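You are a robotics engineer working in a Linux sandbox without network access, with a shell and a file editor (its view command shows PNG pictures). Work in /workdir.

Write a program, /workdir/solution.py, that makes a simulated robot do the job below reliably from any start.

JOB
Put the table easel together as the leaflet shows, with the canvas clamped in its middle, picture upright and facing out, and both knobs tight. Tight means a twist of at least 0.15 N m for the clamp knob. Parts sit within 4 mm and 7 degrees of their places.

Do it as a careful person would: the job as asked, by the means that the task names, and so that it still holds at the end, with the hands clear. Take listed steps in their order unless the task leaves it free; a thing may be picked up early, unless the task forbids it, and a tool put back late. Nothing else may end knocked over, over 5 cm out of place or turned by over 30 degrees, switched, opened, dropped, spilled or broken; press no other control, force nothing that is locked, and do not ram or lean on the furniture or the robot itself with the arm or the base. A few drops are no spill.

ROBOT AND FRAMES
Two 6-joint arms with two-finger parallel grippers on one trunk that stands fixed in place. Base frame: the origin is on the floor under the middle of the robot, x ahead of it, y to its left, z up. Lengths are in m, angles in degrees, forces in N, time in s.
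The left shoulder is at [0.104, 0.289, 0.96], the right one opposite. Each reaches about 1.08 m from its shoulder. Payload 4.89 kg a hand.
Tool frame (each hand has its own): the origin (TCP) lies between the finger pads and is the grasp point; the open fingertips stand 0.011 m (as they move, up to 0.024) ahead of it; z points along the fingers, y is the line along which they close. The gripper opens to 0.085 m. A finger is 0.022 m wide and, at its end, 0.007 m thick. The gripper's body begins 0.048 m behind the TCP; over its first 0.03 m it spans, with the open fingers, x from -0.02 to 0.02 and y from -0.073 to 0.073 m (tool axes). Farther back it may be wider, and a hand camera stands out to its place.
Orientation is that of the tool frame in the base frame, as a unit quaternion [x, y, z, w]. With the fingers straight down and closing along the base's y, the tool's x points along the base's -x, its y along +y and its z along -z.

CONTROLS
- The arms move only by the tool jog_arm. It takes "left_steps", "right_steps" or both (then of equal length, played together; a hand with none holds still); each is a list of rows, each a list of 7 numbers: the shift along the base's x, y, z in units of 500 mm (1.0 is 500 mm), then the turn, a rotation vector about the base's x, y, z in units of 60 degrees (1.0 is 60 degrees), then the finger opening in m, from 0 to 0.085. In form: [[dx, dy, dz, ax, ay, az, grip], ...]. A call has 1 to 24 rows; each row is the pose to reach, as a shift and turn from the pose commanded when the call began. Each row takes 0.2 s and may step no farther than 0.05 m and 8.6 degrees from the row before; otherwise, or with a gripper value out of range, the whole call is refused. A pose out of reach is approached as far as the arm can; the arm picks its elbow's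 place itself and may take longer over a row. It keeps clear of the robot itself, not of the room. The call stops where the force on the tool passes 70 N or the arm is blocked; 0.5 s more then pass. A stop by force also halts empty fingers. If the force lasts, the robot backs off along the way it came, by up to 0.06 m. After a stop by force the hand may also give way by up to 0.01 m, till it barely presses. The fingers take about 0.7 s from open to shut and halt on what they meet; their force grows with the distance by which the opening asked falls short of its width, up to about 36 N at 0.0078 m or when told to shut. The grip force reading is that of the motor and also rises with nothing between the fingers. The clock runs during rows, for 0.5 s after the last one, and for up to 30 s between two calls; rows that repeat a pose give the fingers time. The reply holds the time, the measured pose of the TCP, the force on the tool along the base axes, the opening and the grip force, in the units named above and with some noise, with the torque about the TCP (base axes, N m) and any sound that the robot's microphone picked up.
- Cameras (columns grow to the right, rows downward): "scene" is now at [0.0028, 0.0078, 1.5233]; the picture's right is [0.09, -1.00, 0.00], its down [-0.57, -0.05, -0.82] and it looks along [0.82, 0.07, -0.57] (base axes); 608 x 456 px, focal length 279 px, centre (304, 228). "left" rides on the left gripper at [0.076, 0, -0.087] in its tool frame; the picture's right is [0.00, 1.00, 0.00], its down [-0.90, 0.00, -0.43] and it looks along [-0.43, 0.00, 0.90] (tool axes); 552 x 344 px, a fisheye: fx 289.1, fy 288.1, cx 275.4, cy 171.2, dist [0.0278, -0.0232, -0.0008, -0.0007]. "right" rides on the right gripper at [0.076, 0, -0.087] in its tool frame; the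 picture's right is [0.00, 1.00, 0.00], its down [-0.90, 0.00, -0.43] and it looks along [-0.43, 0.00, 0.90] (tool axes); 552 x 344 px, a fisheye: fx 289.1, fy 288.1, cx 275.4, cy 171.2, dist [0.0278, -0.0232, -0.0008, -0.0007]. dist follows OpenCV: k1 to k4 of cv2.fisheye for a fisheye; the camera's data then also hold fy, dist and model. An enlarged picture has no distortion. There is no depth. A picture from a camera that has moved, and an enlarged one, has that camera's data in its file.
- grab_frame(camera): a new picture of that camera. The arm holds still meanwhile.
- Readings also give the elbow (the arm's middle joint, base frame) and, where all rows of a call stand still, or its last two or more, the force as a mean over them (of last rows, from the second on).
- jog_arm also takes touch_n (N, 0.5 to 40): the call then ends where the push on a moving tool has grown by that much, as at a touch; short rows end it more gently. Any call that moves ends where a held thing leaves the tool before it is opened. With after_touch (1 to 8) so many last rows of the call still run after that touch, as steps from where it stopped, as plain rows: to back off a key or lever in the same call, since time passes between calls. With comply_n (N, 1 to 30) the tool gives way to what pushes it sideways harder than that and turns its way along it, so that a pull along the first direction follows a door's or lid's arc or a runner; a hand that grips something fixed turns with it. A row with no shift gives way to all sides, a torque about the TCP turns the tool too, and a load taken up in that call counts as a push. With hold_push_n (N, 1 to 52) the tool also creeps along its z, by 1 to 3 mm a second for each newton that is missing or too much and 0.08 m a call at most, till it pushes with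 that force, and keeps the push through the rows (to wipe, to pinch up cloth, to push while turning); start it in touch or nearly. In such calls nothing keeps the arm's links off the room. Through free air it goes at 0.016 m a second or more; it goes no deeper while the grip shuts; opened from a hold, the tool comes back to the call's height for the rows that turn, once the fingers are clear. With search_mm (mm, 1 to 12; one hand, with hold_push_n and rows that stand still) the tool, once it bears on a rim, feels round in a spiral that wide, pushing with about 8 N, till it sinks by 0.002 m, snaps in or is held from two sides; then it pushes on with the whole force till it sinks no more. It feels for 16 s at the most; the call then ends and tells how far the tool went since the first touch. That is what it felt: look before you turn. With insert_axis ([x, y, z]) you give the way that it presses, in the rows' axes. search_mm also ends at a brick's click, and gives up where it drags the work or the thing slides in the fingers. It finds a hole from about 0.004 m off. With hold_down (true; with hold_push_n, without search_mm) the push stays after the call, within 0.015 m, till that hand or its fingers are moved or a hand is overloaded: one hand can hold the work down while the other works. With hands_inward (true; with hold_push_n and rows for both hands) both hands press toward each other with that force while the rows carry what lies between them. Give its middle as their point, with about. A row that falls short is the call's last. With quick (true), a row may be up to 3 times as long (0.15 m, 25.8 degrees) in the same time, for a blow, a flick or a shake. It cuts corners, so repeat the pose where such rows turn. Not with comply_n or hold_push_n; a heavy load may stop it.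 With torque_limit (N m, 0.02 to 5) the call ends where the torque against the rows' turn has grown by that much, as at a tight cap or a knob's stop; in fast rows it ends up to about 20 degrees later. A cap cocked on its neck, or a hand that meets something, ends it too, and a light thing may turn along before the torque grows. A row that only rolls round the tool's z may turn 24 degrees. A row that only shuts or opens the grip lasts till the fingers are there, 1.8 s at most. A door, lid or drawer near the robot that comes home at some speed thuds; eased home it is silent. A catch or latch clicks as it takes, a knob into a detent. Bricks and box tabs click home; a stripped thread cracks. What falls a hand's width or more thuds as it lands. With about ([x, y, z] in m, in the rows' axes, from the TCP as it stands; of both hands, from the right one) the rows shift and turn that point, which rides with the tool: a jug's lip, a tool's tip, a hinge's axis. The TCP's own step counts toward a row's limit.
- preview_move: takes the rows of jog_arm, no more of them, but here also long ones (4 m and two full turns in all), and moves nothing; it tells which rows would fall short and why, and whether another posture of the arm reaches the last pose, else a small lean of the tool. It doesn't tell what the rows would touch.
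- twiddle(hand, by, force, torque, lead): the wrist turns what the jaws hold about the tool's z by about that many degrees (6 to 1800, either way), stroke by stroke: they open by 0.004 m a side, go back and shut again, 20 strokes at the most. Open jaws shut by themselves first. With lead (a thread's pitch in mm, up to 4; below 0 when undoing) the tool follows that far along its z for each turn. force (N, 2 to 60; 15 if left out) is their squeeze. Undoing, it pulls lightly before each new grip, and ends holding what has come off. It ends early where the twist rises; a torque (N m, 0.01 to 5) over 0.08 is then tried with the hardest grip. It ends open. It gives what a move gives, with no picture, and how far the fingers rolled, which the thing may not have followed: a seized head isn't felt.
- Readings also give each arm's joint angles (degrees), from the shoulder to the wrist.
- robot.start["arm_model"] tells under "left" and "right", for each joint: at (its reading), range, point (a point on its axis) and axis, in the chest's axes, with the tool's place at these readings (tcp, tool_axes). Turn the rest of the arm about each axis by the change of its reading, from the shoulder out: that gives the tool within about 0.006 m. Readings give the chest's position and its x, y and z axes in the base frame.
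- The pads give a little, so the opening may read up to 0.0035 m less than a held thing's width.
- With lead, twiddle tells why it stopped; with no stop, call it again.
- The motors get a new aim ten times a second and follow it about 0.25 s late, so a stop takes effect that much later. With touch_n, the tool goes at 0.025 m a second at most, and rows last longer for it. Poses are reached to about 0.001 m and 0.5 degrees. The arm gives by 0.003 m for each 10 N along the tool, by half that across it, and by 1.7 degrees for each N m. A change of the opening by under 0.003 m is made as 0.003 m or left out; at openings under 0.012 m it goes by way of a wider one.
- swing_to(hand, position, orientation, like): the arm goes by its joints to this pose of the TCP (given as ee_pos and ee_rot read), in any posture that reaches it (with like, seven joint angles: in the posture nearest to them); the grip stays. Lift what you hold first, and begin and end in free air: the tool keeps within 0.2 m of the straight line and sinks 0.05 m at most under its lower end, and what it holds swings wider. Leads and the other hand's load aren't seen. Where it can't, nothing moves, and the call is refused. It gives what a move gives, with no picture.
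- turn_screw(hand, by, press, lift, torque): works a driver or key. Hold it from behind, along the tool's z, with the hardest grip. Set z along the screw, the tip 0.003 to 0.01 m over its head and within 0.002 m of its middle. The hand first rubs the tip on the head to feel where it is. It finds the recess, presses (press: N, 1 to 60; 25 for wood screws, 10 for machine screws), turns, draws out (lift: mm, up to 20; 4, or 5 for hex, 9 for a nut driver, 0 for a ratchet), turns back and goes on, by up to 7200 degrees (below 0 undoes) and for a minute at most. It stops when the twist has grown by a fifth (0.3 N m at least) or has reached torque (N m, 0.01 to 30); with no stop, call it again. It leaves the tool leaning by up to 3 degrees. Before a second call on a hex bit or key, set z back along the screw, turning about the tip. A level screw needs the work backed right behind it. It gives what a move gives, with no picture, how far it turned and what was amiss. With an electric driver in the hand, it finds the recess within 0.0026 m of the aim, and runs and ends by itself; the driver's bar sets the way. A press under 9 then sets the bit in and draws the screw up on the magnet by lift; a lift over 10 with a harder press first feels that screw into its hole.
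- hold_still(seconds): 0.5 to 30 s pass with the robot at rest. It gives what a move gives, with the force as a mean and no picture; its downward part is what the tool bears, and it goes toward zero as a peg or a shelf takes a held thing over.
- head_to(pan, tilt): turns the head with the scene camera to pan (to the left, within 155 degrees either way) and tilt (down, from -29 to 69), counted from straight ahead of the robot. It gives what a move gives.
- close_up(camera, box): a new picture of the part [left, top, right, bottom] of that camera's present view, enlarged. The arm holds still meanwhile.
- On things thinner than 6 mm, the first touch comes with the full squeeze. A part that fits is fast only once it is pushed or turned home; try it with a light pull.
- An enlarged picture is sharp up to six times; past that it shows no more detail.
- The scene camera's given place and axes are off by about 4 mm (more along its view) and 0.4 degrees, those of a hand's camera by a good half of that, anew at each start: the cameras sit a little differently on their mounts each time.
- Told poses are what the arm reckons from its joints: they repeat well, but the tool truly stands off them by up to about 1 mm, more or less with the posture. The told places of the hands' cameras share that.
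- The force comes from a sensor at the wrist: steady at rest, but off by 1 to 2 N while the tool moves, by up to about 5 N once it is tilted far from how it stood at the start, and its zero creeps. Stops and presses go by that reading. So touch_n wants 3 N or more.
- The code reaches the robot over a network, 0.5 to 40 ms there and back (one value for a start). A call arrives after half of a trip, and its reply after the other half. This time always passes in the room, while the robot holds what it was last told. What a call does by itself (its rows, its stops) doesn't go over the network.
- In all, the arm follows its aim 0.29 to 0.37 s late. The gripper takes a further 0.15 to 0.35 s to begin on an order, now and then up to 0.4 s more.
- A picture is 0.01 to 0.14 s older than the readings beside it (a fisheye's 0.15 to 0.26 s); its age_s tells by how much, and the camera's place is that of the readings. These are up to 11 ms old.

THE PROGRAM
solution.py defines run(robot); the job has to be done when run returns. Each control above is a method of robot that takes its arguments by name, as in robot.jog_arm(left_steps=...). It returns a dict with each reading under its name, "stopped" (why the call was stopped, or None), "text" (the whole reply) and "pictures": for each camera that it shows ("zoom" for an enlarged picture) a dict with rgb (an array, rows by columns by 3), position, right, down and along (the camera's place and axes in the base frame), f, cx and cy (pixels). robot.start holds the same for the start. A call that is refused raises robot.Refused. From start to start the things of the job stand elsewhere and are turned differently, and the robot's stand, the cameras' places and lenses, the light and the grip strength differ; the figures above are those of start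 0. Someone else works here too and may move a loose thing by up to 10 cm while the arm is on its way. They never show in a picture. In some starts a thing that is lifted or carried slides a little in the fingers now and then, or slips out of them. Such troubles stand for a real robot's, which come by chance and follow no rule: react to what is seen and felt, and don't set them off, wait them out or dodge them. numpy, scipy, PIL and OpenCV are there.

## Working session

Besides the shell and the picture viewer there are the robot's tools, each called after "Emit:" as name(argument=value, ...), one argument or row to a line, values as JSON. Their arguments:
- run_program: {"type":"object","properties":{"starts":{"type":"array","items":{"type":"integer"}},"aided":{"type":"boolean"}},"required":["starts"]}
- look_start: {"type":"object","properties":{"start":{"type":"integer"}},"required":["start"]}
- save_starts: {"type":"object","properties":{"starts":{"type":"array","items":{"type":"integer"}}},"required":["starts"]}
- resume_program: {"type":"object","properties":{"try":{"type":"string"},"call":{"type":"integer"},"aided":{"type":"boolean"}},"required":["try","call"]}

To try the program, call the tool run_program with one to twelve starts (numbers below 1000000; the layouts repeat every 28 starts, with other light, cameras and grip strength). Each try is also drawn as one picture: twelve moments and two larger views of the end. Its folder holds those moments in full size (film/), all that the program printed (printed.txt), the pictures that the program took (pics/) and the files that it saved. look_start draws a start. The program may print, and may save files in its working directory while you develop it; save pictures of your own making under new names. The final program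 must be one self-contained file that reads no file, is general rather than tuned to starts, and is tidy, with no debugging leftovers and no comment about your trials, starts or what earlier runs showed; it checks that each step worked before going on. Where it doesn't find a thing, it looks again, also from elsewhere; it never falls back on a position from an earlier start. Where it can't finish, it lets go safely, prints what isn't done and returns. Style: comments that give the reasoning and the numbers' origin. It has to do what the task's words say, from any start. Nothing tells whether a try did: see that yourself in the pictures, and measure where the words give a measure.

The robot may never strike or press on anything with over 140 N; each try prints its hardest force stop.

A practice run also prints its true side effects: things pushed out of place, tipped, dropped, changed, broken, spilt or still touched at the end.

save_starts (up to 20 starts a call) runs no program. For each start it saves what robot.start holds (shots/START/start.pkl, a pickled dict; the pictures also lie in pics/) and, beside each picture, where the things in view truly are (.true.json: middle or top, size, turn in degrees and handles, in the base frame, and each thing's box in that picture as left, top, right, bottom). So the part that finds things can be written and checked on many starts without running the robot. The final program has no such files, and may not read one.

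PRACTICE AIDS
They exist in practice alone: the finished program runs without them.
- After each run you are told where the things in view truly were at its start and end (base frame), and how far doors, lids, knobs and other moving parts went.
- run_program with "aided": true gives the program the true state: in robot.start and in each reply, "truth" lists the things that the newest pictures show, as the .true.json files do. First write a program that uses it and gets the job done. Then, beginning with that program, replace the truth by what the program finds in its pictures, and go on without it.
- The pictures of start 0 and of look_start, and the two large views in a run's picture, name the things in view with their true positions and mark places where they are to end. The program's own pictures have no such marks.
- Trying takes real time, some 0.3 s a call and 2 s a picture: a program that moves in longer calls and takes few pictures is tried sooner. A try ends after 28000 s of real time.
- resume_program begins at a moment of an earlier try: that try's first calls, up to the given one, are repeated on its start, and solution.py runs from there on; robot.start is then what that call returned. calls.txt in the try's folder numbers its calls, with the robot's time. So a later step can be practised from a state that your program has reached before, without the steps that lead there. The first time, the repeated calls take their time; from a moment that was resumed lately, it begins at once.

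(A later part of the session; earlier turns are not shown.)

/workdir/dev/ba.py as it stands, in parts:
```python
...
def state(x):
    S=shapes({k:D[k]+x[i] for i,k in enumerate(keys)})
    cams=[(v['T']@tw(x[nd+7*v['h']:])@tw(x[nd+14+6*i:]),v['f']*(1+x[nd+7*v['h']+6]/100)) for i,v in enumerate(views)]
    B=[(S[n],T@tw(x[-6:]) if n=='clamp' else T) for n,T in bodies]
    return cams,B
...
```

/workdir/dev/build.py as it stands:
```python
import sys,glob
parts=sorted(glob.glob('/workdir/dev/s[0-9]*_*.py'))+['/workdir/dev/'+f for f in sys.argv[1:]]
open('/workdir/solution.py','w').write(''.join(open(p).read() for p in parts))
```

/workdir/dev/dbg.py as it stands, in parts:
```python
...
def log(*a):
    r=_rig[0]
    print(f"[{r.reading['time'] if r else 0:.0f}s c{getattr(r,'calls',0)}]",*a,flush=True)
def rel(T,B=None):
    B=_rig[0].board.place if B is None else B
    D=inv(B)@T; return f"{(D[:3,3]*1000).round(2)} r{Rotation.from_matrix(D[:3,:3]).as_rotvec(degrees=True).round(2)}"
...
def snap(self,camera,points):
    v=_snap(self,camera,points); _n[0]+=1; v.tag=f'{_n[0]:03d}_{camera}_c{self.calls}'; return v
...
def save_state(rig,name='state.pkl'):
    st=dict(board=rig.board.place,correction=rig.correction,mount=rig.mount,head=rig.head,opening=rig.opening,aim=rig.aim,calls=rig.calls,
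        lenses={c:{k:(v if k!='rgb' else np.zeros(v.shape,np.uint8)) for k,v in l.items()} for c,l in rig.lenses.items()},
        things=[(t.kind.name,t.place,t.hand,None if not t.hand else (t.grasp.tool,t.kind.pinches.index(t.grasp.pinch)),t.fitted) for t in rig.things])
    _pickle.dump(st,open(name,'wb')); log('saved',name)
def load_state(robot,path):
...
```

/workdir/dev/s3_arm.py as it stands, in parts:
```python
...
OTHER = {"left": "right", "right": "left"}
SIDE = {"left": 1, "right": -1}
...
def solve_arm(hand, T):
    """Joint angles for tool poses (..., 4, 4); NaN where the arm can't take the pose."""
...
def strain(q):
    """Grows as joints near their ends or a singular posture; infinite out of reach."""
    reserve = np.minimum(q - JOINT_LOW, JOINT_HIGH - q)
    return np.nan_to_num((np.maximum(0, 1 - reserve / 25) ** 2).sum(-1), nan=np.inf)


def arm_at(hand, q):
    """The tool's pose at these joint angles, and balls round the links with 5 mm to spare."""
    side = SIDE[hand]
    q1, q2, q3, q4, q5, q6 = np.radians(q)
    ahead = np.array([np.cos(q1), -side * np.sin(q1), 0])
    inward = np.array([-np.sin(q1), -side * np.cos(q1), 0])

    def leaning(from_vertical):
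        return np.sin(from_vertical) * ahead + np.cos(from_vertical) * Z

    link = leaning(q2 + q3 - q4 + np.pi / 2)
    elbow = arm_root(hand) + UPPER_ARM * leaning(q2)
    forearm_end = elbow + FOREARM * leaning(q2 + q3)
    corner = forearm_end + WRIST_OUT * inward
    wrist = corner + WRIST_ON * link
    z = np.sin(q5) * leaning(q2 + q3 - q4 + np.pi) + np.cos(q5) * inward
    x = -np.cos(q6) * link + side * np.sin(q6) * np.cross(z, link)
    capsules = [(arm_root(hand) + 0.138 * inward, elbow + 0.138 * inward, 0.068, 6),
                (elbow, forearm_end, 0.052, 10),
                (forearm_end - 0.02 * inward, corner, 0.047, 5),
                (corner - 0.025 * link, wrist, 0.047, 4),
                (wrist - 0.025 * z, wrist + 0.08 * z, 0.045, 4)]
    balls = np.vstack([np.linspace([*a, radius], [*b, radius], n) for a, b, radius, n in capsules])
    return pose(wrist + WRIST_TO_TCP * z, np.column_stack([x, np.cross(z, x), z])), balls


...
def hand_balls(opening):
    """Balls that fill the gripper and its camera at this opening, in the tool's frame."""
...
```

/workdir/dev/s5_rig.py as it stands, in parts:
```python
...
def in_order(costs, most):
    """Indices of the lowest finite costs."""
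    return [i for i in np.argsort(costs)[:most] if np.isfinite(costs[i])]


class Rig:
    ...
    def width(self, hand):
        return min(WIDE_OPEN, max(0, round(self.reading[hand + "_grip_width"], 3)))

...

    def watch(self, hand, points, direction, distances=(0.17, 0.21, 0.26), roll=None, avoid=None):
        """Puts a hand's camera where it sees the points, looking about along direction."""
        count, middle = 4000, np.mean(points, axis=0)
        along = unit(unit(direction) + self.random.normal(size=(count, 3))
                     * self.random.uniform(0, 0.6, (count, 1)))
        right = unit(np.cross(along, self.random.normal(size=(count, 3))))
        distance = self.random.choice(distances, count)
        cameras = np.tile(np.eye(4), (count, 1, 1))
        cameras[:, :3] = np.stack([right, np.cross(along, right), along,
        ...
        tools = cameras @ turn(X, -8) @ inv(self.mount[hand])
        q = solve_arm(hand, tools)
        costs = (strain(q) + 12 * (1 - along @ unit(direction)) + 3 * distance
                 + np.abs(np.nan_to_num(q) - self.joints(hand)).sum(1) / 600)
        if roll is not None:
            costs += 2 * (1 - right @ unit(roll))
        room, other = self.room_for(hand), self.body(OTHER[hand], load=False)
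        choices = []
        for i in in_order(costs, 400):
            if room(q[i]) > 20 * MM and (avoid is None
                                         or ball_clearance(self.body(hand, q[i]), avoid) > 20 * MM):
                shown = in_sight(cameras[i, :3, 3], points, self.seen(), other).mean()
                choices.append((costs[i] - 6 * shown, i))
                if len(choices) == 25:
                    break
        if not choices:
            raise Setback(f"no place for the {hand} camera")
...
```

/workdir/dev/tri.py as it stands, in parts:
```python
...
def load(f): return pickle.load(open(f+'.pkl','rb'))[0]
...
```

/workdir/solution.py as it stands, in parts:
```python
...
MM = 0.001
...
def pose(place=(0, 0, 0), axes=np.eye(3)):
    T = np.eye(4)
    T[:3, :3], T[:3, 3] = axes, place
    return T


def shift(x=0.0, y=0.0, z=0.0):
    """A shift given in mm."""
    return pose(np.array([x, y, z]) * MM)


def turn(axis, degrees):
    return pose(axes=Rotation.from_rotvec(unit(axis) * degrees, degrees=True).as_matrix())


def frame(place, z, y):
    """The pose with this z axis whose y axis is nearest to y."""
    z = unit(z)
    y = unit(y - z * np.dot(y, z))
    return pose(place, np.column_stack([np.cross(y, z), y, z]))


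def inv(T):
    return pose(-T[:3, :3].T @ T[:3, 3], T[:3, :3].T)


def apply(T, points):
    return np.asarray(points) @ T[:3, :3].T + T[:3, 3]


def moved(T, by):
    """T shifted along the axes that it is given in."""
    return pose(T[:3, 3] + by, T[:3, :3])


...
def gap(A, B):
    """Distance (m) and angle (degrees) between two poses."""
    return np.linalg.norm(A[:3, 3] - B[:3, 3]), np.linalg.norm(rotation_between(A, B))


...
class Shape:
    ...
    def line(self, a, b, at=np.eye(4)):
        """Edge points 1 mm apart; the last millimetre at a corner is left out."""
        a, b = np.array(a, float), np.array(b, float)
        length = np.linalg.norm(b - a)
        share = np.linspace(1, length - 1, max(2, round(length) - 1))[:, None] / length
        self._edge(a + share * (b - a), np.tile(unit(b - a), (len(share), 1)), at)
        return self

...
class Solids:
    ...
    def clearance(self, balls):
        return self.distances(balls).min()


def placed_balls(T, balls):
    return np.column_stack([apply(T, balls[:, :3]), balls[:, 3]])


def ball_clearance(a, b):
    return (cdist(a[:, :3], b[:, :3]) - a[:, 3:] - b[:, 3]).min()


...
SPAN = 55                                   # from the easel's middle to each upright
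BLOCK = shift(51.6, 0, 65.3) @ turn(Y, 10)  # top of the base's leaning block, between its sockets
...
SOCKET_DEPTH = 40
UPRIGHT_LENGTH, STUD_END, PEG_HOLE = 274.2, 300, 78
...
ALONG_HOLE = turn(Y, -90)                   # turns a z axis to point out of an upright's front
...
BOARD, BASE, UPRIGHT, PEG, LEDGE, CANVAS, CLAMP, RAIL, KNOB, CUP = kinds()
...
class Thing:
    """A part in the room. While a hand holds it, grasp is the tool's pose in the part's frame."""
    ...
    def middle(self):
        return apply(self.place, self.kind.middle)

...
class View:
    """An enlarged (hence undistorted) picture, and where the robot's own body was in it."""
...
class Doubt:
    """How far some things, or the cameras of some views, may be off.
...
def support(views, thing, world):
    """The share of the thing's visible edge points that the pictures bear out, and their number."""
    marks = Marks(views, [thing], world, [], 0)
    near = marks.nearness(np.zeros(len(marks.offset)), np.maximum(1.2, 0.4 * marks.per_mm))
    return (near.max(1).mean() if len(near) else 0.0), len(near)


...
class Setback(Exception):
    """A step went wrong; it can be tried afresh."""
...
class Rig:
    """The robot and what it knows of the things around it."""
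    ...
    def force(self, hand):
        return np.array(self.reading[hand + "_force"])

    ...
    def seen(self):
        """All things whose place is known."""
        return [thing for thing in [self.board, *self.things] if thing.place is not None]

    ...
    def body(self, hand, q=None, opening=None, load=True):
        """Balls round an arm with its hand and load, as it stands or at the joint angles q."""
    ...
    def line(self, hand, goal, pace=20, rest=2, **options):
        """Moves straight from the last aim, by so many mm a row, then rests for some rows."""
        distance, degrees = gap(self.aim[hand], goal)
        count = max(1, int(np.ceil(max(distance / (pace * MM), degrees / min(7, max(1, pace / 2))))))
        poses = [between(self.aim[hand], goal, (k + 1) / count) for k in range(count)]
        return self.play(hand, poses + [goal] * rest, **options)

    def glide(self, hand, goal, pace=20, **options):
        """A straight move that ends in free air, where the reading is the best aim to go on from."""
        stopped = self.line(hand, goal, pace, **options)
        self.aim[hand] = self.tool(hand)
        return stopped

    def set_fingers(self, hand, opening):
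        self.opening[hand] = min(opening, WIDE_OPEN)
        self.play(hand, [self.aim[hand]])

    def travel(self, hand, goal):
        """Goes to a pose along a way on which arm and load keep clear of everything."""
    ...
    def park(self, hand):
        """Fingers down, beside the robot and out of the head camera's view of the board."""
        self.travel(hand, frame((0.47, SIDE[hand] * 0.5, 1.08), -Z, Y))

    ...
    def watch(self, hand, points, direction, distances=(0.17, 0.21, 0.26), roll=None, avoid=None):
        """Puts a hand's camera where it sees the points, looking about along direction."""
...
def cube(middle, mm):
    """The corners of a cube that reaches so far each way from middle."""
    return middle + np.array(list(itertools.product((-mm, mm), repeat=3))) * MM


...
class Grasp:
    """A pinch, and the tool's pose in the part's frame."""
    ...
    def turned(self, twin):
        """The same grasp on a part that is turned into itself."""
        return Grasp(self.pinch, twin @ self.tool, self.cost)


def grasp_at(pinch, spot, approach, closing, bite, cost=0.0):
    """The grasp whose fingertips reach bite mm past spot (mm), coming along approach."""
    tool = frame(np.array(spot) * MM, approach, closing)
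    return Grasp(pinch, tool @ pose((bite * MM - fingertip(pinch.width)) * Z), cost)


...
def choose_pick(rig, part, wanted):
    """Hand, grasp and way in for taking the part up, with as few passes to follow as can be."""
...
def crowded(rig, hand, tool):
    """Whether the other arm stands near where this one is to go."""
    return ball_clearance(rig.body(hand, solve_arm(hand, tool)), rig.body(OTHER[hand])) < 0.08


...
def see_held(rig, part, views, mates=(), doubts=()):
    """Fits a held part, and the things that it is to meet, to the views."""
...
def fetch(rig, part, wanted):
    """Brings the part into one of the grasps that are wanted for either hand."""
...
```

View /workdir/pics/m.png

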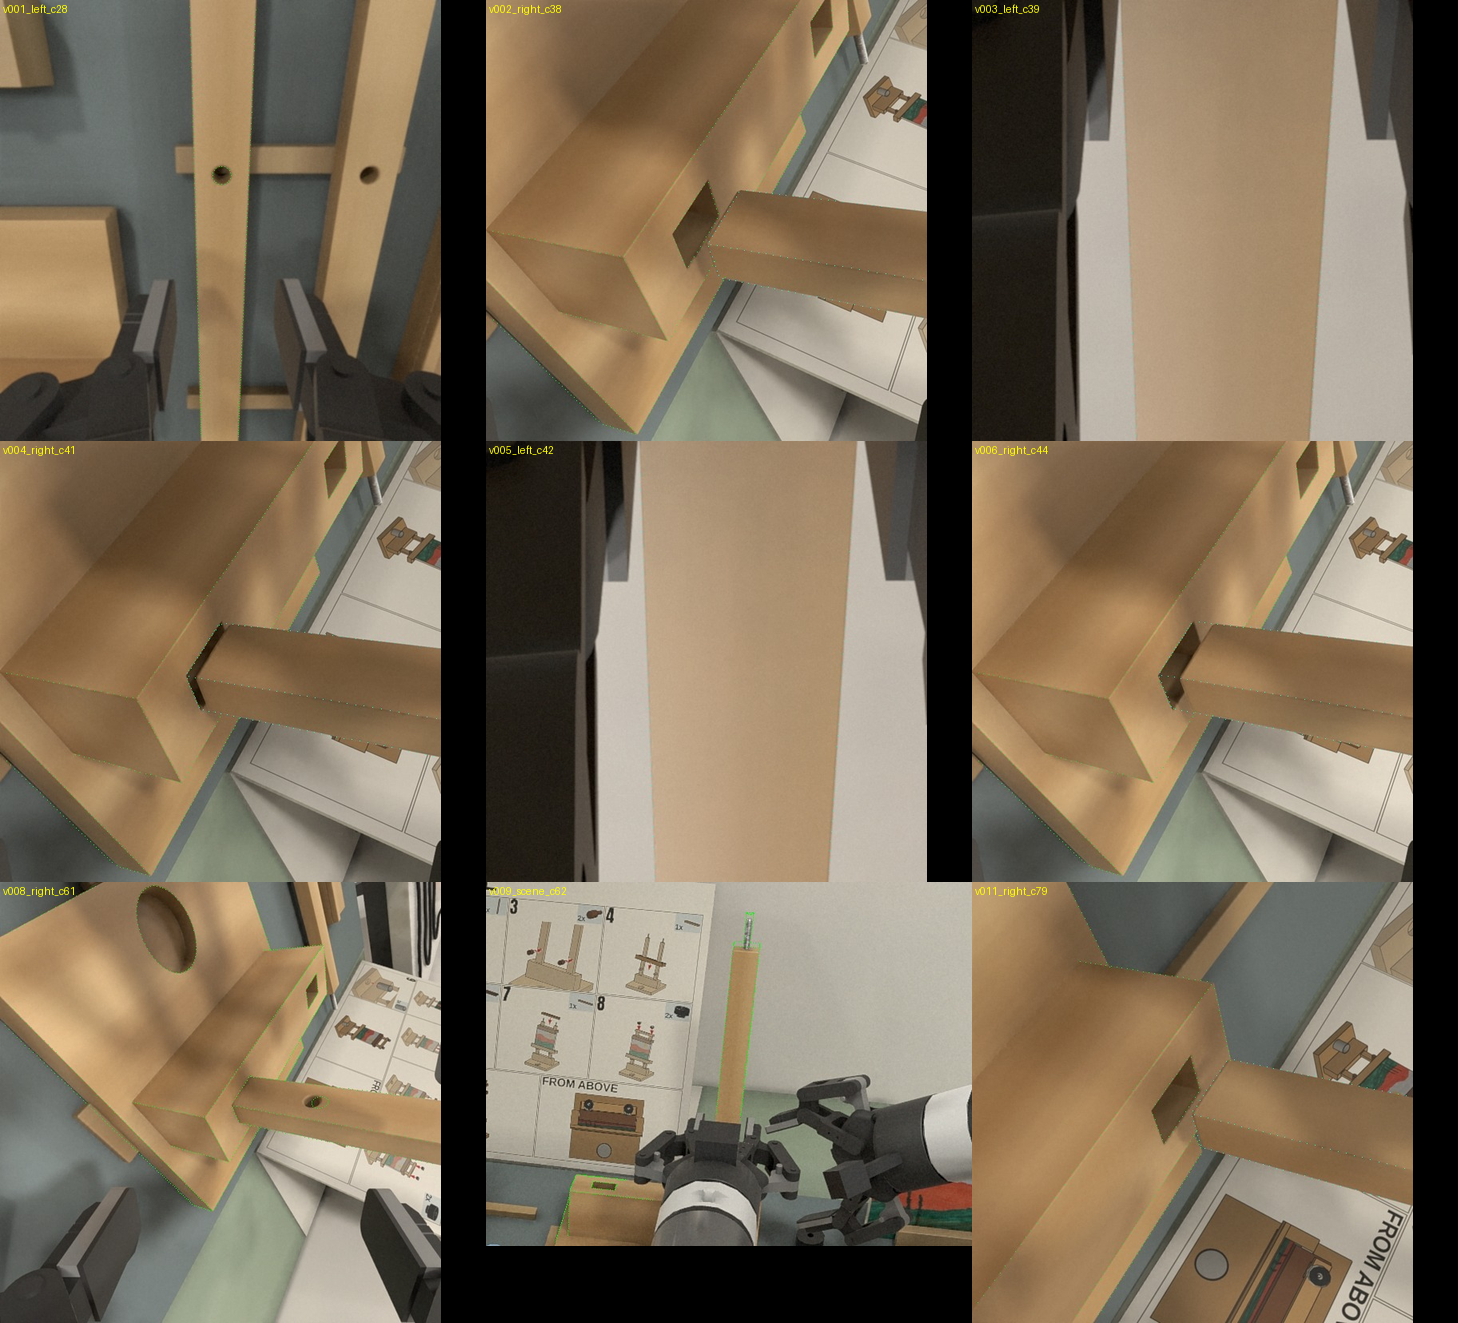

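```bash
cd /workdir/dev && python3 - <<'E'
s=open('s3_arm.py').read()
s=s.replace("""                (elbow, forearm_end, 0.052, 10),
""","""                (elbow, forearm_end, 0.052, 10),
                (forearm_end, forearm_end, 0.069, 1),
""")
open('s3_arm.py','w').write(s)
E
cat > s8_easel.py <<'E'
# ---------------------------------------------------------------------------
# Putting the parts in their places
# ---------------------------------------------------------------------------

LET_GO = 8 * MM         # how much wider than a seated part the fingers open to leave it


class Seat:
    """Where a part belongs. It gets there along its own z axis, from above.

    place: gives the part's pose when it is home; mates: the things that it meets on its way;
    rim: how far above home (mm) it first can catch on them; looks: the heights at which it is
    lined up by sight; spot: the points (mm, at home) round which those pictures are taken.
    """

    def __init__(self, part, place, mates, rim, looks, spot, sight, grasps):
        self.part, self.place, self.mates, self.grasps = part, place, mates, grasps
        self.rim, self.looks, self.spot, self.sight = rim, looks, np.array(spot), sight

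    def at(self, height):
        return self.place() @ shift(z=height)

    def height(self):
        """How far the part is above home, in mm."""
        return (inv(self.place()) @ self.part.place)[2, 3] / MM


def usable(rig, seat):
    """For each hand the grasps with which it can bring the part home and leave it."""
    solids, wanted = rig.solids(but=[seat.part]), {hand: [] for hand in SIDE}
    for hand, grasp, roll in itertools.product(SIDE, seat.grasps, (0, 180)):
        tool = grasp.tool @ turn(Z, roll)
        tools = np.array([seat.at(0) @ tool, seat.at(0) @ tool @ shift(z=-40),
                          seat.at(seat.rim) @ tool, seat.at(seat.looks[0] + 12) @ tool])
        joints = solve_arm(hand, tools)
        if np.isnan(joints).any():
            continue
        fingers = hand_balls(round(grasp.pinch.width + LET_GO, 3))
        finger_room = min(solids.clearance(placed_balls(T, fingers)) for T in tools)
        arm_room = min(solids.clearance(arm_at(hand, q)[1]) for q in joints)
        if finger_room > 0.5 * MM and arm_room > 2 * MM:
            cost = grasp.cost + strain(joints).max() + max(0, 1 - arm_room / (20 * MM))
            wanted[hand] += [Grasp(grasp.pinch, twin @ tool, cost) for twin in seat.part.kind.twins]
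    return {hand: sorted(grasps, key=lambda grasp: grasp.cost) for hand, grasps in wanted.items()}


def turn_to_suit(rig, seat):
    """Of the turns that leave the held part the same, takes the one its grasp was chosen for."""
    part = seat.part
    tools = [grasp.tool @ turn(Z, roll) for grasp in seat.grasps for roll in (0, 180)]
    tools = [tool for tool in tools if not np.isnan(solve_arm(part.hand, seat.at(0) @ tool)).any()]

    def miss(twin):
        return min(gap(twin @ part.grasp.tool, tool)[1] for tool in tools)
    part.grasp = part.grasp.turned(min(part.kind.twins, key=miss))
    part.place = rig.tool(part.hand) @ inv(part.grasp.tool)


def play_in_socket(upright):
    """An upright has a quarter of a millimetre of play each way in its 40 mm deep socket."""
    return Doubt([upright], 0.25, (0.4, 0.4, 0.8), upright.place @ shift(z=SOCKET_DEPTH / 2))


def look_at_joint(rig, seat):
    """Finds the held part and its mates in the same pictures, so that camera errors cancel."""
    part = seat.part
    points = np.vstack([cube(spot, 22) for height in (seat.rim, seat.height())
                        for spot in apply(seat.at(height), seat.spot * MM)])
    views = [rig.snap(camera, points) for camera in (OTHER[part.hand], part.hand, "scene")]
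    doubts = [Doubt(views[:1], 1, 0.1), Doubt(views[1:2], 0.5, 0.1), Doubt(views[2:], 0.5, 0.05)]
    doubts += [play_in_socket(mate) for mate in seat.mates if mate.kind is UPRIGHT]
    if see_held(rig, part, views, seat.mates, doubts) < 0.5:
        raise Setback(f"the {part.kind.name} isn't seen in the fingers")


def carry(rig, part, place, pace=4, **options):
    """Moves a held part straight to a pose, allowing for how the tool stands off its aim."""
    return rig.line(part.hand, place @ inv(part.place) @ rig.aim[part.hand], pace, **options)


def line_up(rig, seat):
    part, hand = seat.part, seat.part.hand
    turn_to_suit(rig, seat)
    above = seat.at(seat.looks[0] + 12) @ part.grasp.tool
    if crowded(rig, hand, above):
        rig.park(OTHER[hand])
    rig.travel(hand, above)
    for height in seat.looks:
        if carry(rig, part, seat.at(height), touch_n=6):
            raise Setback(f"the {part.kind.name} met something on its way")
        if height == seat.looks[0]:
            spots = np.vstack([apply(seat.at(h), seat.spot * MM) for h in (seat.rim + 1, height)])
            home = solve_arm(hand, seat.at(0) @ part.grasp.tool)
            rig.watch(OTHER[hand], spots, seat.sight, avoid=rig.body(hand, home))
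        for _ in range(3):
            look_at_joint(rig, seat)
            distance, degrees = gap(part.place, seat.at(height))
            carry(rig, part, seat.at(height))
            if distance < 4 * MM and degrees < 3:
                break


def feel_in(rig, seat, force):
    """From the rim, lets the hand feel round for the way in."""
    hand = seat.part.hand
    rig.play(hand, [rig.aim[hand]] * 4, hold_push_n=force, search_mm=3,
             insert_axis=(-seat.place()[:3, 2]).tolist())
    rig.aim[hand] = rig.tool(hand)


def lower(rig, seat):
    part = seat.part
    if carry(rig, part, seat.at(max(seat.rim - 8, 2)), 2, touch_n=4):
        feel_in(rig, seat, 8)
        if seat.height() > seat.rim - 4:
            raise Setback(f"the {part.kind.name} didn't go in")
    if seat.height() > 8:
        slide(rig, seat, seat.height() - 5, 5, 10)
    slide(rig, seat, seat.height() + 6, 1.5, 8)
    if abs(seat.height()) > 3:
        raise Setback(f"the {part.kind.name} isn't home")


def slide(rig, seat, mm, pace, force):
    hand = seat.part.hand
    return rig.line(hand, moved(rig.aim[hand], -seat.place()[:3, 2] * mm * MM), pace, touch_n=force)


def let_go(rig, part):
    hand, part.hand = part.hand, None
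    rig.glide(hand, rig.aim[hand], rest=0) if False else None
    rig.set_fingers(hand, part.grasp.pinch.width + LET_GO)
    rig.glide(hand, rig.aim[hand] @ shift(z=-40), 8)


def put_in(rig, seat):
    fetch(rig, seat.part, usable(rig, seat))
    line_up(rig, seat)
    lower(rig, seat)
    let_go(rig, seat.part)
    seat.part.place, seat.part.fitted = seat.place(), True


def leaning(degrees, yaw=0):
    """The direction toward the easel's back, tipped down and then turned to the left."""
    return (turn(Z, yaw) @ turn(Y, degrees))[:3, 0]


def seats(rig):
    """The leaflet's steps 2 to 9. Its step 1, the base, lies ready between its cleats."""
    base, *uprights, first_peg, second_peg, ledge, canvas, rail, clamp = rig.things[:9]
    both = [(0, -SPAN, 0), (0, SPAN, 0)]

    def across(height):
        """Midway between the uprights, so high above their feet."""
        right, left = (upright.place @ shift(z=height) for upright in uprights)
        return frame((right + left)[:3, 3] / 2, (right + left)[:3, 2], (left - right)[:3, 3])

    def from_front(pinch, bite):
        """Grasps by a bar's thickness, in its middle."""
        spot = pinch.at[:3, 3] / MM - (pinch.size[0] / 2 / MM, 0, 0)
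        return [grasp_at(pinch, spot, X, Z, bite)]

    for upright, y in zip(uprights, (-SPAN, SPAN)):
        yield Seat(upright, lambda y=y: base.place @ BLOCK @ shift(0, y, -SOCKET_DEPTH), [base],
                   SOCKET_DEPTH, [SOCKET_DEPTH + 13], [(0, 0, 0)], (0.6, 0.6, -0.55),
                   [grasp_at(UPRIGHT.pinches[0], (0, 0, 115), leaning(lean), Y, 9, lean / 50)
                    for lean in (15, 25)])
    for peg, upright in zip((first_peg, second_peg), uprights):
        yield Seat(peg, lambda upright=upright: upright.place @ shift(-6.9, 0, PEG_HOLE) @ ALONG_HOLE,
                   [upright, base], 20, [20 + 10], [(0, 0, -20), (0, 0, 0)], (0.45, 0.8, -0.4),
                   [grasp_at(PEG.pinches[0], (0, 0, 12), leaning(90 + lean), Y, 4, lean / 50)
                    for lean in (15, 25, 35)])
    ledge_height = PEG_HOLE + 7
    rim = UPRIGHT_LENGTH - ledge_height
    yield Seat(ledge, lambda: across(ledge_height), uprights, rim, [rim + 36, rim + 11], both,
               (0.6, 0.75, -0.25), from_front(LEDGE.pinches[1], 16))
E
cat > t3.py <<'E'
def loose_from_truth(rig, truth):
    out={}
    for t in truth:
        k={'canvas clamp':CLAMP,'clamp knob':KNOB,'rinsing cup':CUP}.get(t['name'])
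        if k: out.setdefault(k,[]).append(t)
    return out
def wrap(name,after):
    f=globals()[name]
    def g(*a,**k):
        t=_time.process_time(); r=f(*a,**k); after(r,_time.process_time()-t,*a); return r
    globals()[name]=g
_cur=[None]
def where(seat):
    p=seat.part; h=p.hand; rig=_rig[0]
    return f"{rel(p.place,seat.place())} F{rig.force(h)@seat.place()[:3,:3] if h else ''} T{np.array(rig.reading[h+'_ft_torque'])@seat.place()[:3,:3] if h else ''}"
wrap('usable',lambda r,t,rig,seat:(_cur.__setitem__(0,seat),log('== usable',seat.part.kind.name,{h:[round(g.cost,2) for g in r[h][::len(seat.part.kind.twins)]][:8] for h in r},f'{t:.1f}s')))
wrap('choose_pick',lambda r,t,rig,part,w:log('pick',r and (r[0],r[1].pinch.width,rel(r[1].tool,np.eye(4)),r[2]),f'{t:.1f}s'))
wrap('take',lambda r,t,rig,hand,part,g:log('take',r,hand,rig.reading[hand+'_grip_width'],rig.reading[hand+'_grasp_force'],rel(part.grasp.tool,g.tool) if r else ''))
wrap('see_held',lambda r,t,rig,part,views,*a:log('see_held',round(r,2),[tuple(np.round(support([v],part,rig.seen()),2).tolist()) for v in views],'grasp',rel(part.grasp.tool,np.eye(4))))
wrap('see_lying',lambda r,t,rig,hand,part,*a:log('see_lying',r,rel(part.place)))
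wrap('look_at_joint',lambda r,t,rig,seat:log('  joint',where(seat),[rel(m.place,rig.things[0].place@BLOCK) for m in seat.mates if m.kind is UPRIGHT]))
wrap('carry',lambda r,t,*a:log('  carry',where(_cur[0])))
wrap('slide',lambda r,t,*a:log('  slide',where(_cur[0])))
wrap('feel_in',lambda r,t,*a:log('  feel',where(_cur[0]),[l for l in _rig[0].reading['text'].split('\n') if not l.startswith(('left_','right_','chest','head','time'))]))
wrap('hand_over',lambda r,t,rig,part,g,place:log('handed to',part.hand,rel(place)))
_play=Rig.play
def play(self,hand,poses,**o):
    r=_play(self,hand,poses,**o)
    for l in self.reading['text'].split('\n'):
        if any(w in l for w in('leant','sound','heard','click','thud','crack','touch')) and 'first touch' not in l: log('NOTE',l)
    return r
Rig.play=play
E
cat > t4.py <<'E'
def run(robot):
    t=_time.time(); rig=load_state(robot,'/workdir/runs/006_start18/state.pkl')
    rig.things+= [Thing(CLAMP,pose((0.85,-0.125,0.742))@turn(Z,-48)@shift(8.2,0,7))]
    for i,seat in enumerate(seats(rig)):
        put_in(rig,seat); save_state(rig,f'state{i}.pkl')
    log(rig.spent,_time.time()-t,_time.process_time())
E
python3 build.py dbg.py t3.py t4.py; python3 - <<'E'
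import sys; sys.path.insert(0,'/workdir')
import solution as S
from solution import *
import pickle
class R: 
    Refused=Exception
    start=pickle.load(open('/workdir/shots/18/start.pkl','rb'))
rig=load_state(R(),'/workdir/runs/006_start18/state.pkl')
rig.things+= [Thing(CLAMP,pose((0.85,-0.125,0.742))@turn(Z,-48)@shift(8.2,0,7))]
for seat in seats(rig):
    w=S.usable(rig,seat); c=S.choose_pick(rig,seat.part,w); seat.part.place=seat.place()
E
```

```text
[0s c25] == usable upright {'left': [np.float64(0.3), np.float64(0.5), np.float64(1.36)], 'right': [np.float64(0.3), np.float64(0.5), np.float64(1.09), np.float64(1.12)]} 0.0s
[0s c25] pick ('left', np.float64(0.0218), '[-14.66   0.   118.93] r[  0. 105.   0.]', array([0., 0., 1.])) 0.0s
[0s c25] == usable upright {'left': [np.float64(0.3), np.float64(0.5)], 'right': []} 0.0s
[0s c25] pick ('left', np.float64(0.0218), '[-14.66   0.   118.93] r[  0. 105.   0.]', array([0., 0., 1.])) 0.0s
[0s c25] == usable peg {'left': [np.float64(0.3), np.float64(0.5), np.float64(0.7), np.float64(1.31), np.float64(1.37)], 'right': [np.float64(0.3), np.float64(0.5), np.float64(0.7), np.float64(1.04), np.float64(1.07), np.float64(1.09)]} 0.1s
[0s c25] pick ('left', 0.014, '[ 2.65  4.58 31.74] r[  83.33 -144.33   10.97]', array([0., 0., 1.])) 0.0s
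[0s c25] == usable peg {'left': [np.float64(0.3), np.float64(0.5), np.float64(0.7)], 'right': [np.float64(0.68), np.float64(0.74), np.float64(1.04), np.float64(1.21), np.float64(1.23), np.float64(1.4)]} 0.1s
[0s c25] pick ('left', 0.014, '[ 2.65  4.58 31.74] r[  83.33 -144.33   10.97]', array([0., 0., 1.])) 0.0s
[0s c25] == usable ledge {'left': [np.float64(0.44), np.float64(0.44)], 'right': [np.float64(1.44), np.float64(1.44)]} 0.0s
[0s c25] pick ('left', np.float64(0.04859999999999996), '[ -8.2  -46.5   25.25] r[-127.28 -127.28   -0.  ]', array([0., 0., 1.])) 4.9s
```

Emit:
resume_program(
  try="006_start18",
  call=25,
  aided=true,
)

```text
start 18: the program crashed; ended at 75 s after 11 calls; force stops 0; side effects: ea post1 is still touched; picture: runs/008_start18/film.png
truly, at the start (base frame, m): easel upright middle [0.885, 0.306, 0.757], turned -90.0 degrees; ledge peg middle [0.765, 0.151, 0.768], turned -90.0 degrees; easel upright middle [0.885, 0.246, 0.757], turned -90.0 degrees; ledge peg middle [0.765, 0.051, 0.768], turned -90.0 degrees; easel ledge middle [0.855, 0.377, 0.753], turned 0.0 degrees; painted canvas middle [0.995, -0.179, 0.807], turned -90.0 degrees; canvas clamp middle [0.85, -0.125, 0.75], turned -138.0 degrees; easel top rail middle [0.855, 0.466, 0.748], turned 0.0 degrees; rinsing cup middle [0.769, -0.291, 0.763], turned 63.0 degrees; clamp knob middle [0.96, -0.046, 0.75], turned -110.0 degrees; clamp knob middle [0.823, -0.232, 0.75], turned -15.0 degrees; manikin hand middle [0.855, -0.384, 0.764], turned -90.0 degrees; manikin waist middle [0.773, -0.479, 0.751], turned -90.0 degrees; manikin forearm middle [0.855, -0.449, 0.77], turned -90.0 degrees
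truly, at the end (base frame, m): easel upright middle [0.885, 0.306, 0.757], turned -90.0 degrees; ledge peg middle [0.765, 0.151, 0.768], turned -90.0 degrees; easel upright middle [0.968, 0.046, 0.967], turned -90.0 degrees; ledge peg middle [0.765, 0.051, 0.768], turned -90.0 degrees; easel ledge middle [0.855, 0.377, 0.753], turned 0.0 degrees; painted canvas middle [0.995, -0.179, 0.807], turned -90.0 degrees; canvas clamp middle [0.85, -0.125, 0.75], turned -138.0 degrees; easel top rail middle [0.855, 0.466, 0.748], turned 0.0 degrees; rinsing cup middle [0.769, -0.291, 0.763], turned 63.0 degrees; clamp knob middle [0.96, -0.046, 0.75], turned -110.0 degrees; clamp knob middle [0.823, -0.232, 0.75], turned -15.0 degrees; easel base middle [0.922, 0.101, 0.776], turned -90.0 degrees; easel parts board middle [0.885, 0.101, 0.75], turned -90.0 degrees; easel leaflet middle [1.158, 0.298, 0.863], turned -91.0 degrees; manikin waist middle [0.773, -0.479, 0.751], turned -90.0 degrees
[50s c25] == usable upright {'left': [np.float64(0.3), np.float64(0.5), np.float64(1.36)], 'right': [np.float64(0.3), np.float64(0.5), np.float64(1.09), np.float64(1.12)]} 0.0s
[50s c25] pick ('left', np.float64(0.0218), '[-14.66   0.   118.93] r[  0. 105.   0.]', array([0., 0., 1.])) 0.0s
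[56s c28] see_lying True [-150.11  143.85   17.53] r[-0.   90.29  0.05]
[62s c31] take True left 0.022 40.0 [-0.31  0.    0.25] r[ 0.   -0.06  0.  ]
[75s c36]   carry [-0.15 -0.14 52.98] r[ 0.16  0.12 -0.25] F[-1.67  0.6  -0.9 ] T[-0.   -0.12 -0.17]
Traceback (most recent call last):
  File "solution.py", line 1569, in run
    put_in(rig,seat); save_state(rig,f'state{i}.pkl')
    ~~~~~~^^^^^^^^^^
  File "solution.py", line 1434, in put_in
    line_up(rig, seat)
    ~~~~~~~^^^^^^^^^^^
  File "solution.py", line 1390, in line_up
    rig.watch(OTHER[hand], spots, seat.sight, avoid=rig.body(hand, home))
    ~~~~~~~~~^^^^^^^^^^^^^^^^^^^^^^^^^^^^^^^^^^^^^^^^^^^^^^^^^^^^^^^^^^^^
  File "solution.py", line 911, in watch
    raise Setback(f"no place for the {hand} camera")
<run_path>.Setback: no place for the right camera
```

```bash
cd /workdir/runs/$(ls /workdir/runs | tail -1) && pwd && cut -c1-330 printed.txt | sed 's/np.float64//g'
```

```text
/workdir/runs/008_start18
[50s c25] == usable upright {'left': [(0.3), (0.5), (1.36)], 'right': [(0.3), (0.5), (1.09), (1.12)]} 0.0s
[50s c25] pick ('left', (0.0218), '[-14.66   0.   118.93] r[  0. 105.   0.]', array([0., 0., 1.])) 0.0s
[56s c28] see_lying True [-150.11  143.85   17.53] r[-0.   90.29  0.05]
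[62s c31] take True left 0.022 40.0 [-0.31  0.    0.25] r[ 0.   -0.06  0.  ]
[75s c36]   carry [-0.15 -0.14 52.98] r[ 0.16  0.12 -0.25] F[-1.67  0.6  -0.9 ] T[-0.   -0.12 -0.17]
Traceback (most recent call last):
  File "solution.py", line 1569, in run
    put_in(rig,seat); save_state(rig,f'state{i}.pkl')
    ~~~~~~^^^^^^^^^^
  File "solution.py", line 1434, in put_in
    line_up(rig, seat)
    ~~~~~~~^^^^^^^^^^^
  File "solution.py", line 1390, in line_up
    rig.watch(OTHER[hand], spots, seat.sight, avoid=rig.body(hand, home))
    ~~~~~~~~~^^^^^^^^^^^^^^^^^^^^^^^^^^^^^^^^^^^^^^^^^^^^^^^^^^^^^^^^^^^^
  File "solution.py", line 911, in watch
    raise Setback(f"no place for the {hand} camera")
<run_path>.Setback: no place for the right camera
```

```bash
cd /workdir/dev && python3 - <<'E'
s=open('s5_rig.py').read()
s=s.replace("distances=(0.17, 0.21, 0.26)","distances=(0.18, 0.22, 0.27, 0.33)")
s=s.replace("for i in in_order(costs, 400):","for i in in_order(costs, count):")
open('s5_rig.py','w').write(s)
E
cat > mock.py <<'E'
"""kinematic stand-in for the robot: plans only"""
import sys,pickle,json,time,numpy as np,traceback,importlib.util
def load(path='/workdir/solution.py'):
    spec=importlib.util.spec_from_file_location('solution',path); S=importlib.util.module_from_spec(spec); sys.modules['solution']=S; spec.loader.exec_module(S); return S
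from scipy.spatial.transform import Rotation
class Mock:
    class Refused(Exception): pass
    def __init__(s,S,start):
        s.S=S; s.start=pickle.load(open(f'/workdir/shots/{start}/start.pkl','rb')); s.r={k:v for k,v in s.start.items() if k not in('pictures',)}
        s.T={h:S.pose(s.r[h+'_ee_pos'],Rotation.from_quat(s.r[h+'_ee_rot']).as_matrix()) for h in S.SIDE}; s.w={h:0.0 for h in S.SIDE}; s.rig=None; s.worst=(1,None); s.r['text']=''
    def jog_arm(s,left_steps=None,right_steps=None,**o):
        S=s.S; r=dict(s.r); r['stopped']=None
        for h,rows in(('left',left_steps),('right',right_steps)):
            if rows is None: continue
            assert 1<=len(rows)<=24
            T0=s.T[h]; P=T0
            for row in rows:
                T=S.pose(T0[:3,3]+np.array(row[:3])*0.5,Rotation.from_rotvec(np.array(row[3:6])*60,degrees=True).as_matrix()@T0[:3,:3])
                d,a=S.gap(P,T)
                if d>0.05 or a>8.6: raise s.Refused(f'row {d} {a}')
                q=S.solve_arm(h,T)
                if np.isnan(q).any(): S.log('MOCK out of range',h,S.rel(T))
                else:
                    r[h+'_joint angles']=np.insert(q,2,0).tolist()
                    if s.rig and s.rig.board.place is not None:
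                        links=S.arm_at(h,q)[1]; c=min(s.rig.solids().clearance(links),S.ball_clearance(np.vstack([links,S.placed_balls(T,S.hand_balls(s.rig.width(h)))]),s.rig.body(S.OTHER[h],load=False)))
                        if c<0: S.log('MOCK clash',h,round(c*1000,1))
                P=T; r['time']+=max(0.2,d/0.025 if 'touch_n' in o else 0)
            s.T[h]=T; r[h+'_ee_pos']=T[:3,3].tolist(); r[h+'_ee_rot']=Rotation.from_matrix(T[:3,:3]).as_quat().tolist()
            r[h+'_grip_width']=rows[-1][6] if rows[-1][6]>0 else s.w[h]
        r['time']+=0.5; s.r=r; return r
    def hold_still(s,seconds): return s.r
    def head_to(s,**k): return s.r
def setup(S,start):
    m=Mock(S,start); rig=S.Rig(m); m.rig=rig
    tr=json.load(open(f'/workdir/shots/{start}/pics/000_scene.true.json'))
    return m,rig,tr
def stub(S,m):
    class V: place=np.eye(4)
    def snap(self,camera,points):
        v=S.View.__new__(S.View); v.place=np.eye(4); return v
    S.Rig.snap=snap; S.fit=lambda *a:None; S.support=lambda *a:(1.0,100)
    if not hasattr(S,'_take0'): S._take0=S.take
    def take(rig,hand,part,grasp):
        m.w[hand]=grasp.pinch.width; return S._take0(rig,hand,part,grasp)
    S.take=take
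E
python3 -c "
import json,glob
print(glob.glob('/workdir/shots/18/pics/*'))
d=json.load(open('/workdir/shots/18/pics/000_scene.true.json')); print(type(d)); print(json.dumps(d)[:1500])"; ls /workdir/*.* /workdir/dev/*.json /workdir/dev/*.pkl 2>/dev/null
```

```text
['/workdir/shots/18/pics/000_scene.png', '/workdir/shots/18/pics/000_left.json', '/workdir/shots/18/pics/000_left.png', '/workdir/shots/18/pics/000_scene.json', '/workdir/shots/18/pics/000_scene.true.json', '/workdir/shots/18/pics/000_right.true.json', '/workdir/shots/18/pics/000_right.png', '/workdir/shots/18/pics/000_left.true.json', '/workdir/shots/18/pics/000_right.json']
<class 'dict'>
{"time_s": 0.0, "things": [{"name": "easel upright", "centre": [0.885, 0.306, 0.757], "size": [0.022, 0.014, 0.3], "yaw": -90.0, "tilt": 90, "foot_top_z": [0.75, 0.764], "box": [239, 203, 258, 247]}, {"name": "ledge peg", "centre": [0.765, 0.151, 0.768], "size": [0.014, 0.014, 0.04], "yaw": -90.0, "tilt": 0, "foot_top_z": [0.748, 0.788]}, {"name": "easel upright", "centre": [0.885, 0.246, 0.757], "size": [0.022, 0.014, 0.3], "yaw": -90.0, "tilt": 90, "foot_top_z": [0.75, 0.764], "box": [254, 203, 270, 248]}, {"name": "ledge peg", "centre": [0.765, 0.051, 0.768], "size": [0.014, 0.014, 0.04], "yaw": -90.0, "tilt": 0, "foot_top_z": [0.748, 0.788]}, {"name": "easel ledge", "centre": [0.855, 0.377, 0.753], "size": [0.2, 0.049, 0.023], "yaw": 0.0, "tilt": 0, "foot_top_z": [0.742, 0.765], "box": [221, 212, 241, 245]}, {"name": "painted canvas", "centre": [0.995, -0.179, 0.807], "size": [0.16, 0.016, 0.13], "yaw": -90.0, "tilt": 0, "foot_top_z": [0.742, 0.872], "box": [339, 190, 378, 216]}, {"name": "canvas clamp", "centre": [0.85, -0.125, 0.75], "size": [0.156, 0.049, 0.023], "yaw": -138.0, "tilt": 9, "foot_top_z": [0.735, 0.766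], "box": [330, 221, 364, 247]}, {"name": "easel top rail", "centre": [0.855, 0.466, 0.748], "size": [0.15, 0.022, 0.012], "yaw": 0.0, "tilt": 0, "foot_top_z": [0.742, 0.754], "box": [206, 215, 222, 239]}, {"name": "rinsing cup", "centre": [0.769, -0.291, 0.763], "size": [0.04, 0.04, 0.042], "yaw": 63.0, "tilt": 0, "foot_top_z": [0.742, 0.784], "box": [382, 
/workdir/solution.py
```

```bash
cd /workdir/dev && cat > layouts.py <<'E'
import json,glob
L={}
for s in range(28):
    d={}
    for f in glob.glob(f'/workdir/shots/{s}/pics/*.true.json'):
        for t in json.load(open(f))['things']:
            if t['name'] in('canvas clamp','clamp knob','rinsing cup','painted canvas','easel upright','easel ledge','ledge peg'): d[(t['name'],tuple(t['centre']))]=t
    v=list(d.values()); b=None
    for t in v:
        if t['name']=='painted canvas': b=(t['centre'][0]-.11,t['centre'][1]+.28)
        if t['name']=='easel ledge': b=(t['centre'][0]+.03,t['centre'][1]-.276)
    L[s]=dict(board=[round(x,3) for x in b],loose=[[t['name'],t['centre'],t['yaw'],t['tilt']] for t in v if t['name'] in('canvas clamp','clamp knob','rinsing cup')])
    print(s,L[s]['board'],[(n.split()[1][:2],round((c[0]-b[0])*1000),round((c[1]-b[1])*1000),round((c[2]-.742)*1000),y,t) for n,c,y,t in L[s]['loose']])
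json.dump(L,open('layouts.json','w'))
E
python3 layouts.py
cat >> t3.py <<'E'
def from_truth(name,centre,yaw,tilt):
    k={'canvas clamp':CLAMP,'clamp knob':KNOB,'rinsing cup':CUP}[name]
    return Thing(k,pose(centre)@turn(Z,yaw+90)@turn(Y,tilt)@pose(-k.middle))
E
cat > m1.py <<'E'
from mock import *
S=load(); L=json.load(open('layouts.json')); S.SAVE=False
quiet='-v' not in sys.argv
for start in [int(a) for a in sys.argv[1:] if a!='-v']:
    m,rig,_=setup(S,start); stub(S,m); t=time.process_time()
    lg=S.log
    if quiet: S.log=lambda *a: lg(*a) if 'MOCK' in str(a[0]) else None
    for hand in S.SIDE: rig.glide(hand, S.frame((0.47, S.SIDE[hand] * 0.5, 1.08), -S.Z, S.Y), 42)
    B=S.pose((*L[str(start)]['board'],.742)); rig.board.place=B; rig.things=[S.Thing(k,B@at) for k,at in S.PRESENTED]
    loose=[S.from_truth(*x) for x in L[str(start)]['loose']]
    for k,n,spots in((S.CLAMP,1,[S.shift(-30,-230,7)]),(S.KNOB,2,[S.shift(-120,-150),S.shift(140,-170)]),(S.CUP,1,[S.shift(-120,-380)])):
        have=[t for t in loose if t.kind is k]; rig.things+=(have+[S.Thing(k,B@s) for s in spots])[:n]
    try:
        for seat in S.seats(rig):
            t1=time.process_time(); S.put_in(rig,seat)
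            if time.process_time()-t1>20: lg('slow',seat.part.kind.name,time.process_time()-t1)
        lg('OK',start,f'cpu {time.process_time()-t:.0f}')
    except Exception as e:
        lg('FAIL',start,seat.part.kind.name,repr(e)); 
        if not quiet or not isinstance(e,S.Setback): traceback.print_exc()
    S.log=lg
E
python3 build.py dbg.py t3.py t4.py; sed -i 's/round(g.cost,2)/float(round(g.cost,2))/' t3.py; time python3 m1.py 18 0 2>&1 | cut -c1-250
```

```text
0 [0.785, 0.201] [('cl', -31, -335, 11, -106.0, 0), ('cu', -48, -193, 21, -155.0, 0), ('kn', -148, -304, 8, 14.0, 0)]
1 [0.835, 0.151] [('cl', -23, -224, 8, -106.0, 9), ('kn', -153, -154, 8, -21.0, 0), ('kn', -122, -381, 8, -108.0, 0)]
2 [0.785, 0.201] [('cl', -16, -284, 8, -90.0, 9), ('cu', 50, -256, 21, -163.0, 0), ('kn', -90, -150, 8, 75.0, 0)]
3 [0.835, 0.151] [('cl', -80, -341, 8, -178.0, 9), ('cu', -139, -234, 21, -81.0, 0), ('kn', -53, -280, 8, 76.0, 0)]
4 [0.835, 0.201] [('cl', 8, -219, 11, -85.0, 0), ('cu', -130, -389, 21, -34.0, 0), ('kn', 35, -363, 8, 62.0, 0), ('kn', -29, -407, 8, -167.0, 0)]
5 [0.785, 0.151] [('cu', -16, -385, 21, 58.0, 0), ('kn', 14, -203, 8, -15.0, 0), ('kn', -154, -219, 8, 165.0, 0)]
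6 [0.835, 0.101] [('cl', 170, -234, 3, -93.0, 26), ('cu', -46, -157, 21, 94.0, 0), ('kn', -60, -226, 8, 30.0, 0), ('kn', -151, -244, 8, -19.0, 0)]
7 [0.885, 0.151] [('cl', 58, -329, 8, -86.0, 9), ('cu', -115, -250, 21, 38.0, 0), ('kn', -37, -309, 8, 81.0, 0), ('kn', -155, -175, 8, 42.0, 0)]
8 [0.835, 0.101] [('cl', 5, -342, 11, 81.0, 9), ('cu', -70, -302, 21, -134.0, 0), ('kn', -50, -200, 8, 132.0, 0), ('kn', -172, -172, -1, -2.0, 42)]
9 [0.785, 0.101] [('cl', 23, -242, 11, 104.0, 0), ('cu', -1, -374, 21, 111.0, 0), ('kn', -66, -158, 8, 7.0, 0), ('kn', -63, -392, 8, 156.0, 0)]
10 [0.835, 0.101] [('cl', -41, -358, 8, -38.0, 9), ('cu', -59, -248, 21, 6.0, 0), ('kn', -64, -166, 8, -35.0, 0), ('kn', -133, -255, 8, 87.0, 0)]
11 [0.785, 0.101] [('cu', -128, -395, 21, -20.0, 0), ('kn', 18, -154, 8, -36.0, 0), ('kn', -118, -281, 8, -74.0, 0)]
12 [0.885, 0.151] [('cl', -89, -254, 8, -176.0, 9), ('cu', -98, -378, 21, -116.0, 0), ('kn', 12, -338, 8, -5.0, 0), ('kn', 64, -271, 8, -138.0, 0)]
13 [0.885, 0.201] [('cl', -36, -348, 8, -95.0, 9), ('cu', -155, -346, 21, -161.0, 0), ('kn', -16, -204, 8, 103.0, 0)]
14 [0.785, 0.151] [('cl', 45, -271, 11, 91.0, 0), ('cu', 208, -176, 8, -84.0, 90), ('kn', -51, -396, 8, 27.0, 0), ('kn', -103, -406, 8, -45.0, 0)]
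15 [0.785, 0.151] [('cl', -38, -304, 8, 94.0, 9), ('cu', -124, -379, 21, 127.0, 0), ('kn', -122, -312, 8, 142.0, 0), ('kn', 173, -231, 1, 50.0, 90)]
16 [0.835, 0.201] [('cl', -60, -229, 8, -94.0, 9), ('cu', -142, -295, 21, 16.0, 0), ('kn', 116, -150, 8, 34.0, 0), ('kn', -12, -389, 8, -102.0, 0)]
17 [0.785, 0.101] [('cl', 55, -320, 8, 88.0, 9), ('cu', -57, -337, 21, 19.0, 0), ('kn', -122, -321, 8, -96.0, 0)]
18 [0.885, 0.101] [('cl', -35, -226, 8, -138.0, 9), ('cu', -116, -392, 21, 63.0, 0), ('kn', 75, -147, 8, -110.0, 0), ('kn', -62, -333, 8, -15.0, 0)]
19 [0.835, 0.101] [('cl', 15, -186, 11, -129.0, 0), ('cu', -123, -395, 21, 69.0, 0), ('kn', -114, -284, 8, -78.0, 0)]
20 [0.835, 0.101] [('cl', 1, -270, 11, -90.0, 0), ('cu', -111, -178, 21, 25.0, 0), ('kn', -83, -252, 8, -123.0, 0), ('kn', -174, -369, 1, 88.0, 90)]
21 [0.785, 0.101] [('cl', 1, -270, 11, -90.0, 0), ('cu', -138, -335, 21, 10.0, 0), ('kn', -21, -153, 8, 73.0, 0)]
22 [0.835, 0.151] [('cl', 0, -178, 8, 42.0, 9), ('cu', -107, -386, 21, -45.0, 0), ('kn', 8, -388, 8, -34.0, 0), ('kn', -106, -258, 8, -65.0, 0)]
23 [0.785, 0.101] [('cl', -26, -233, 11, -64.0, 0), ('cu', 64, -188, 21, -178.0, 0), ('kn', -124, -334, 8, 39.0, 0), ('kn', -151, -184, 8, -13.0, 0)]
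24 [0.785, 0.101] [('cl', -2, -218, 11, 161.0, 0), ('cu', 59, -370, 21, 116.0, 0), ('kn', 182, -199, -4, 133.0, 0), ('kn', -171, -285, -2, 8.0, 23)]
25 [0.785, 0.101] [('cl', 25, -163, 8, -179.0, 9), ('cu', 180, -263, 14, -35.0, 22), ('kn', -85, -331, 8, -12.0, 0), ('kn', -63, -234, 8, -107.0, 0)]
26 [0.835, 0.201] [('cl', 191, -248, 3, -98.0, 17), ('cu', -64, -306, 21, -132.0, 0), ('kn', -154, -325, 8, -171.0, 0), ('kn', -134, -399, 8, -24.0, 0)]
27 [0.835, 0.101] [('cl', -63, -166, 8, -165.0, 9), ('kn', -74, -369, 8, -85.0, 0), ('kn', 58, -199, 8, -37.0, 0)]
[41s c17] FAIL 18 upright Setback("the upright isn't home")
[40s c17] FAIL 0 upright Setback("the upright isn't home")
real	0m7.471s
user	0m6.073s
sys	0m0.348s
```

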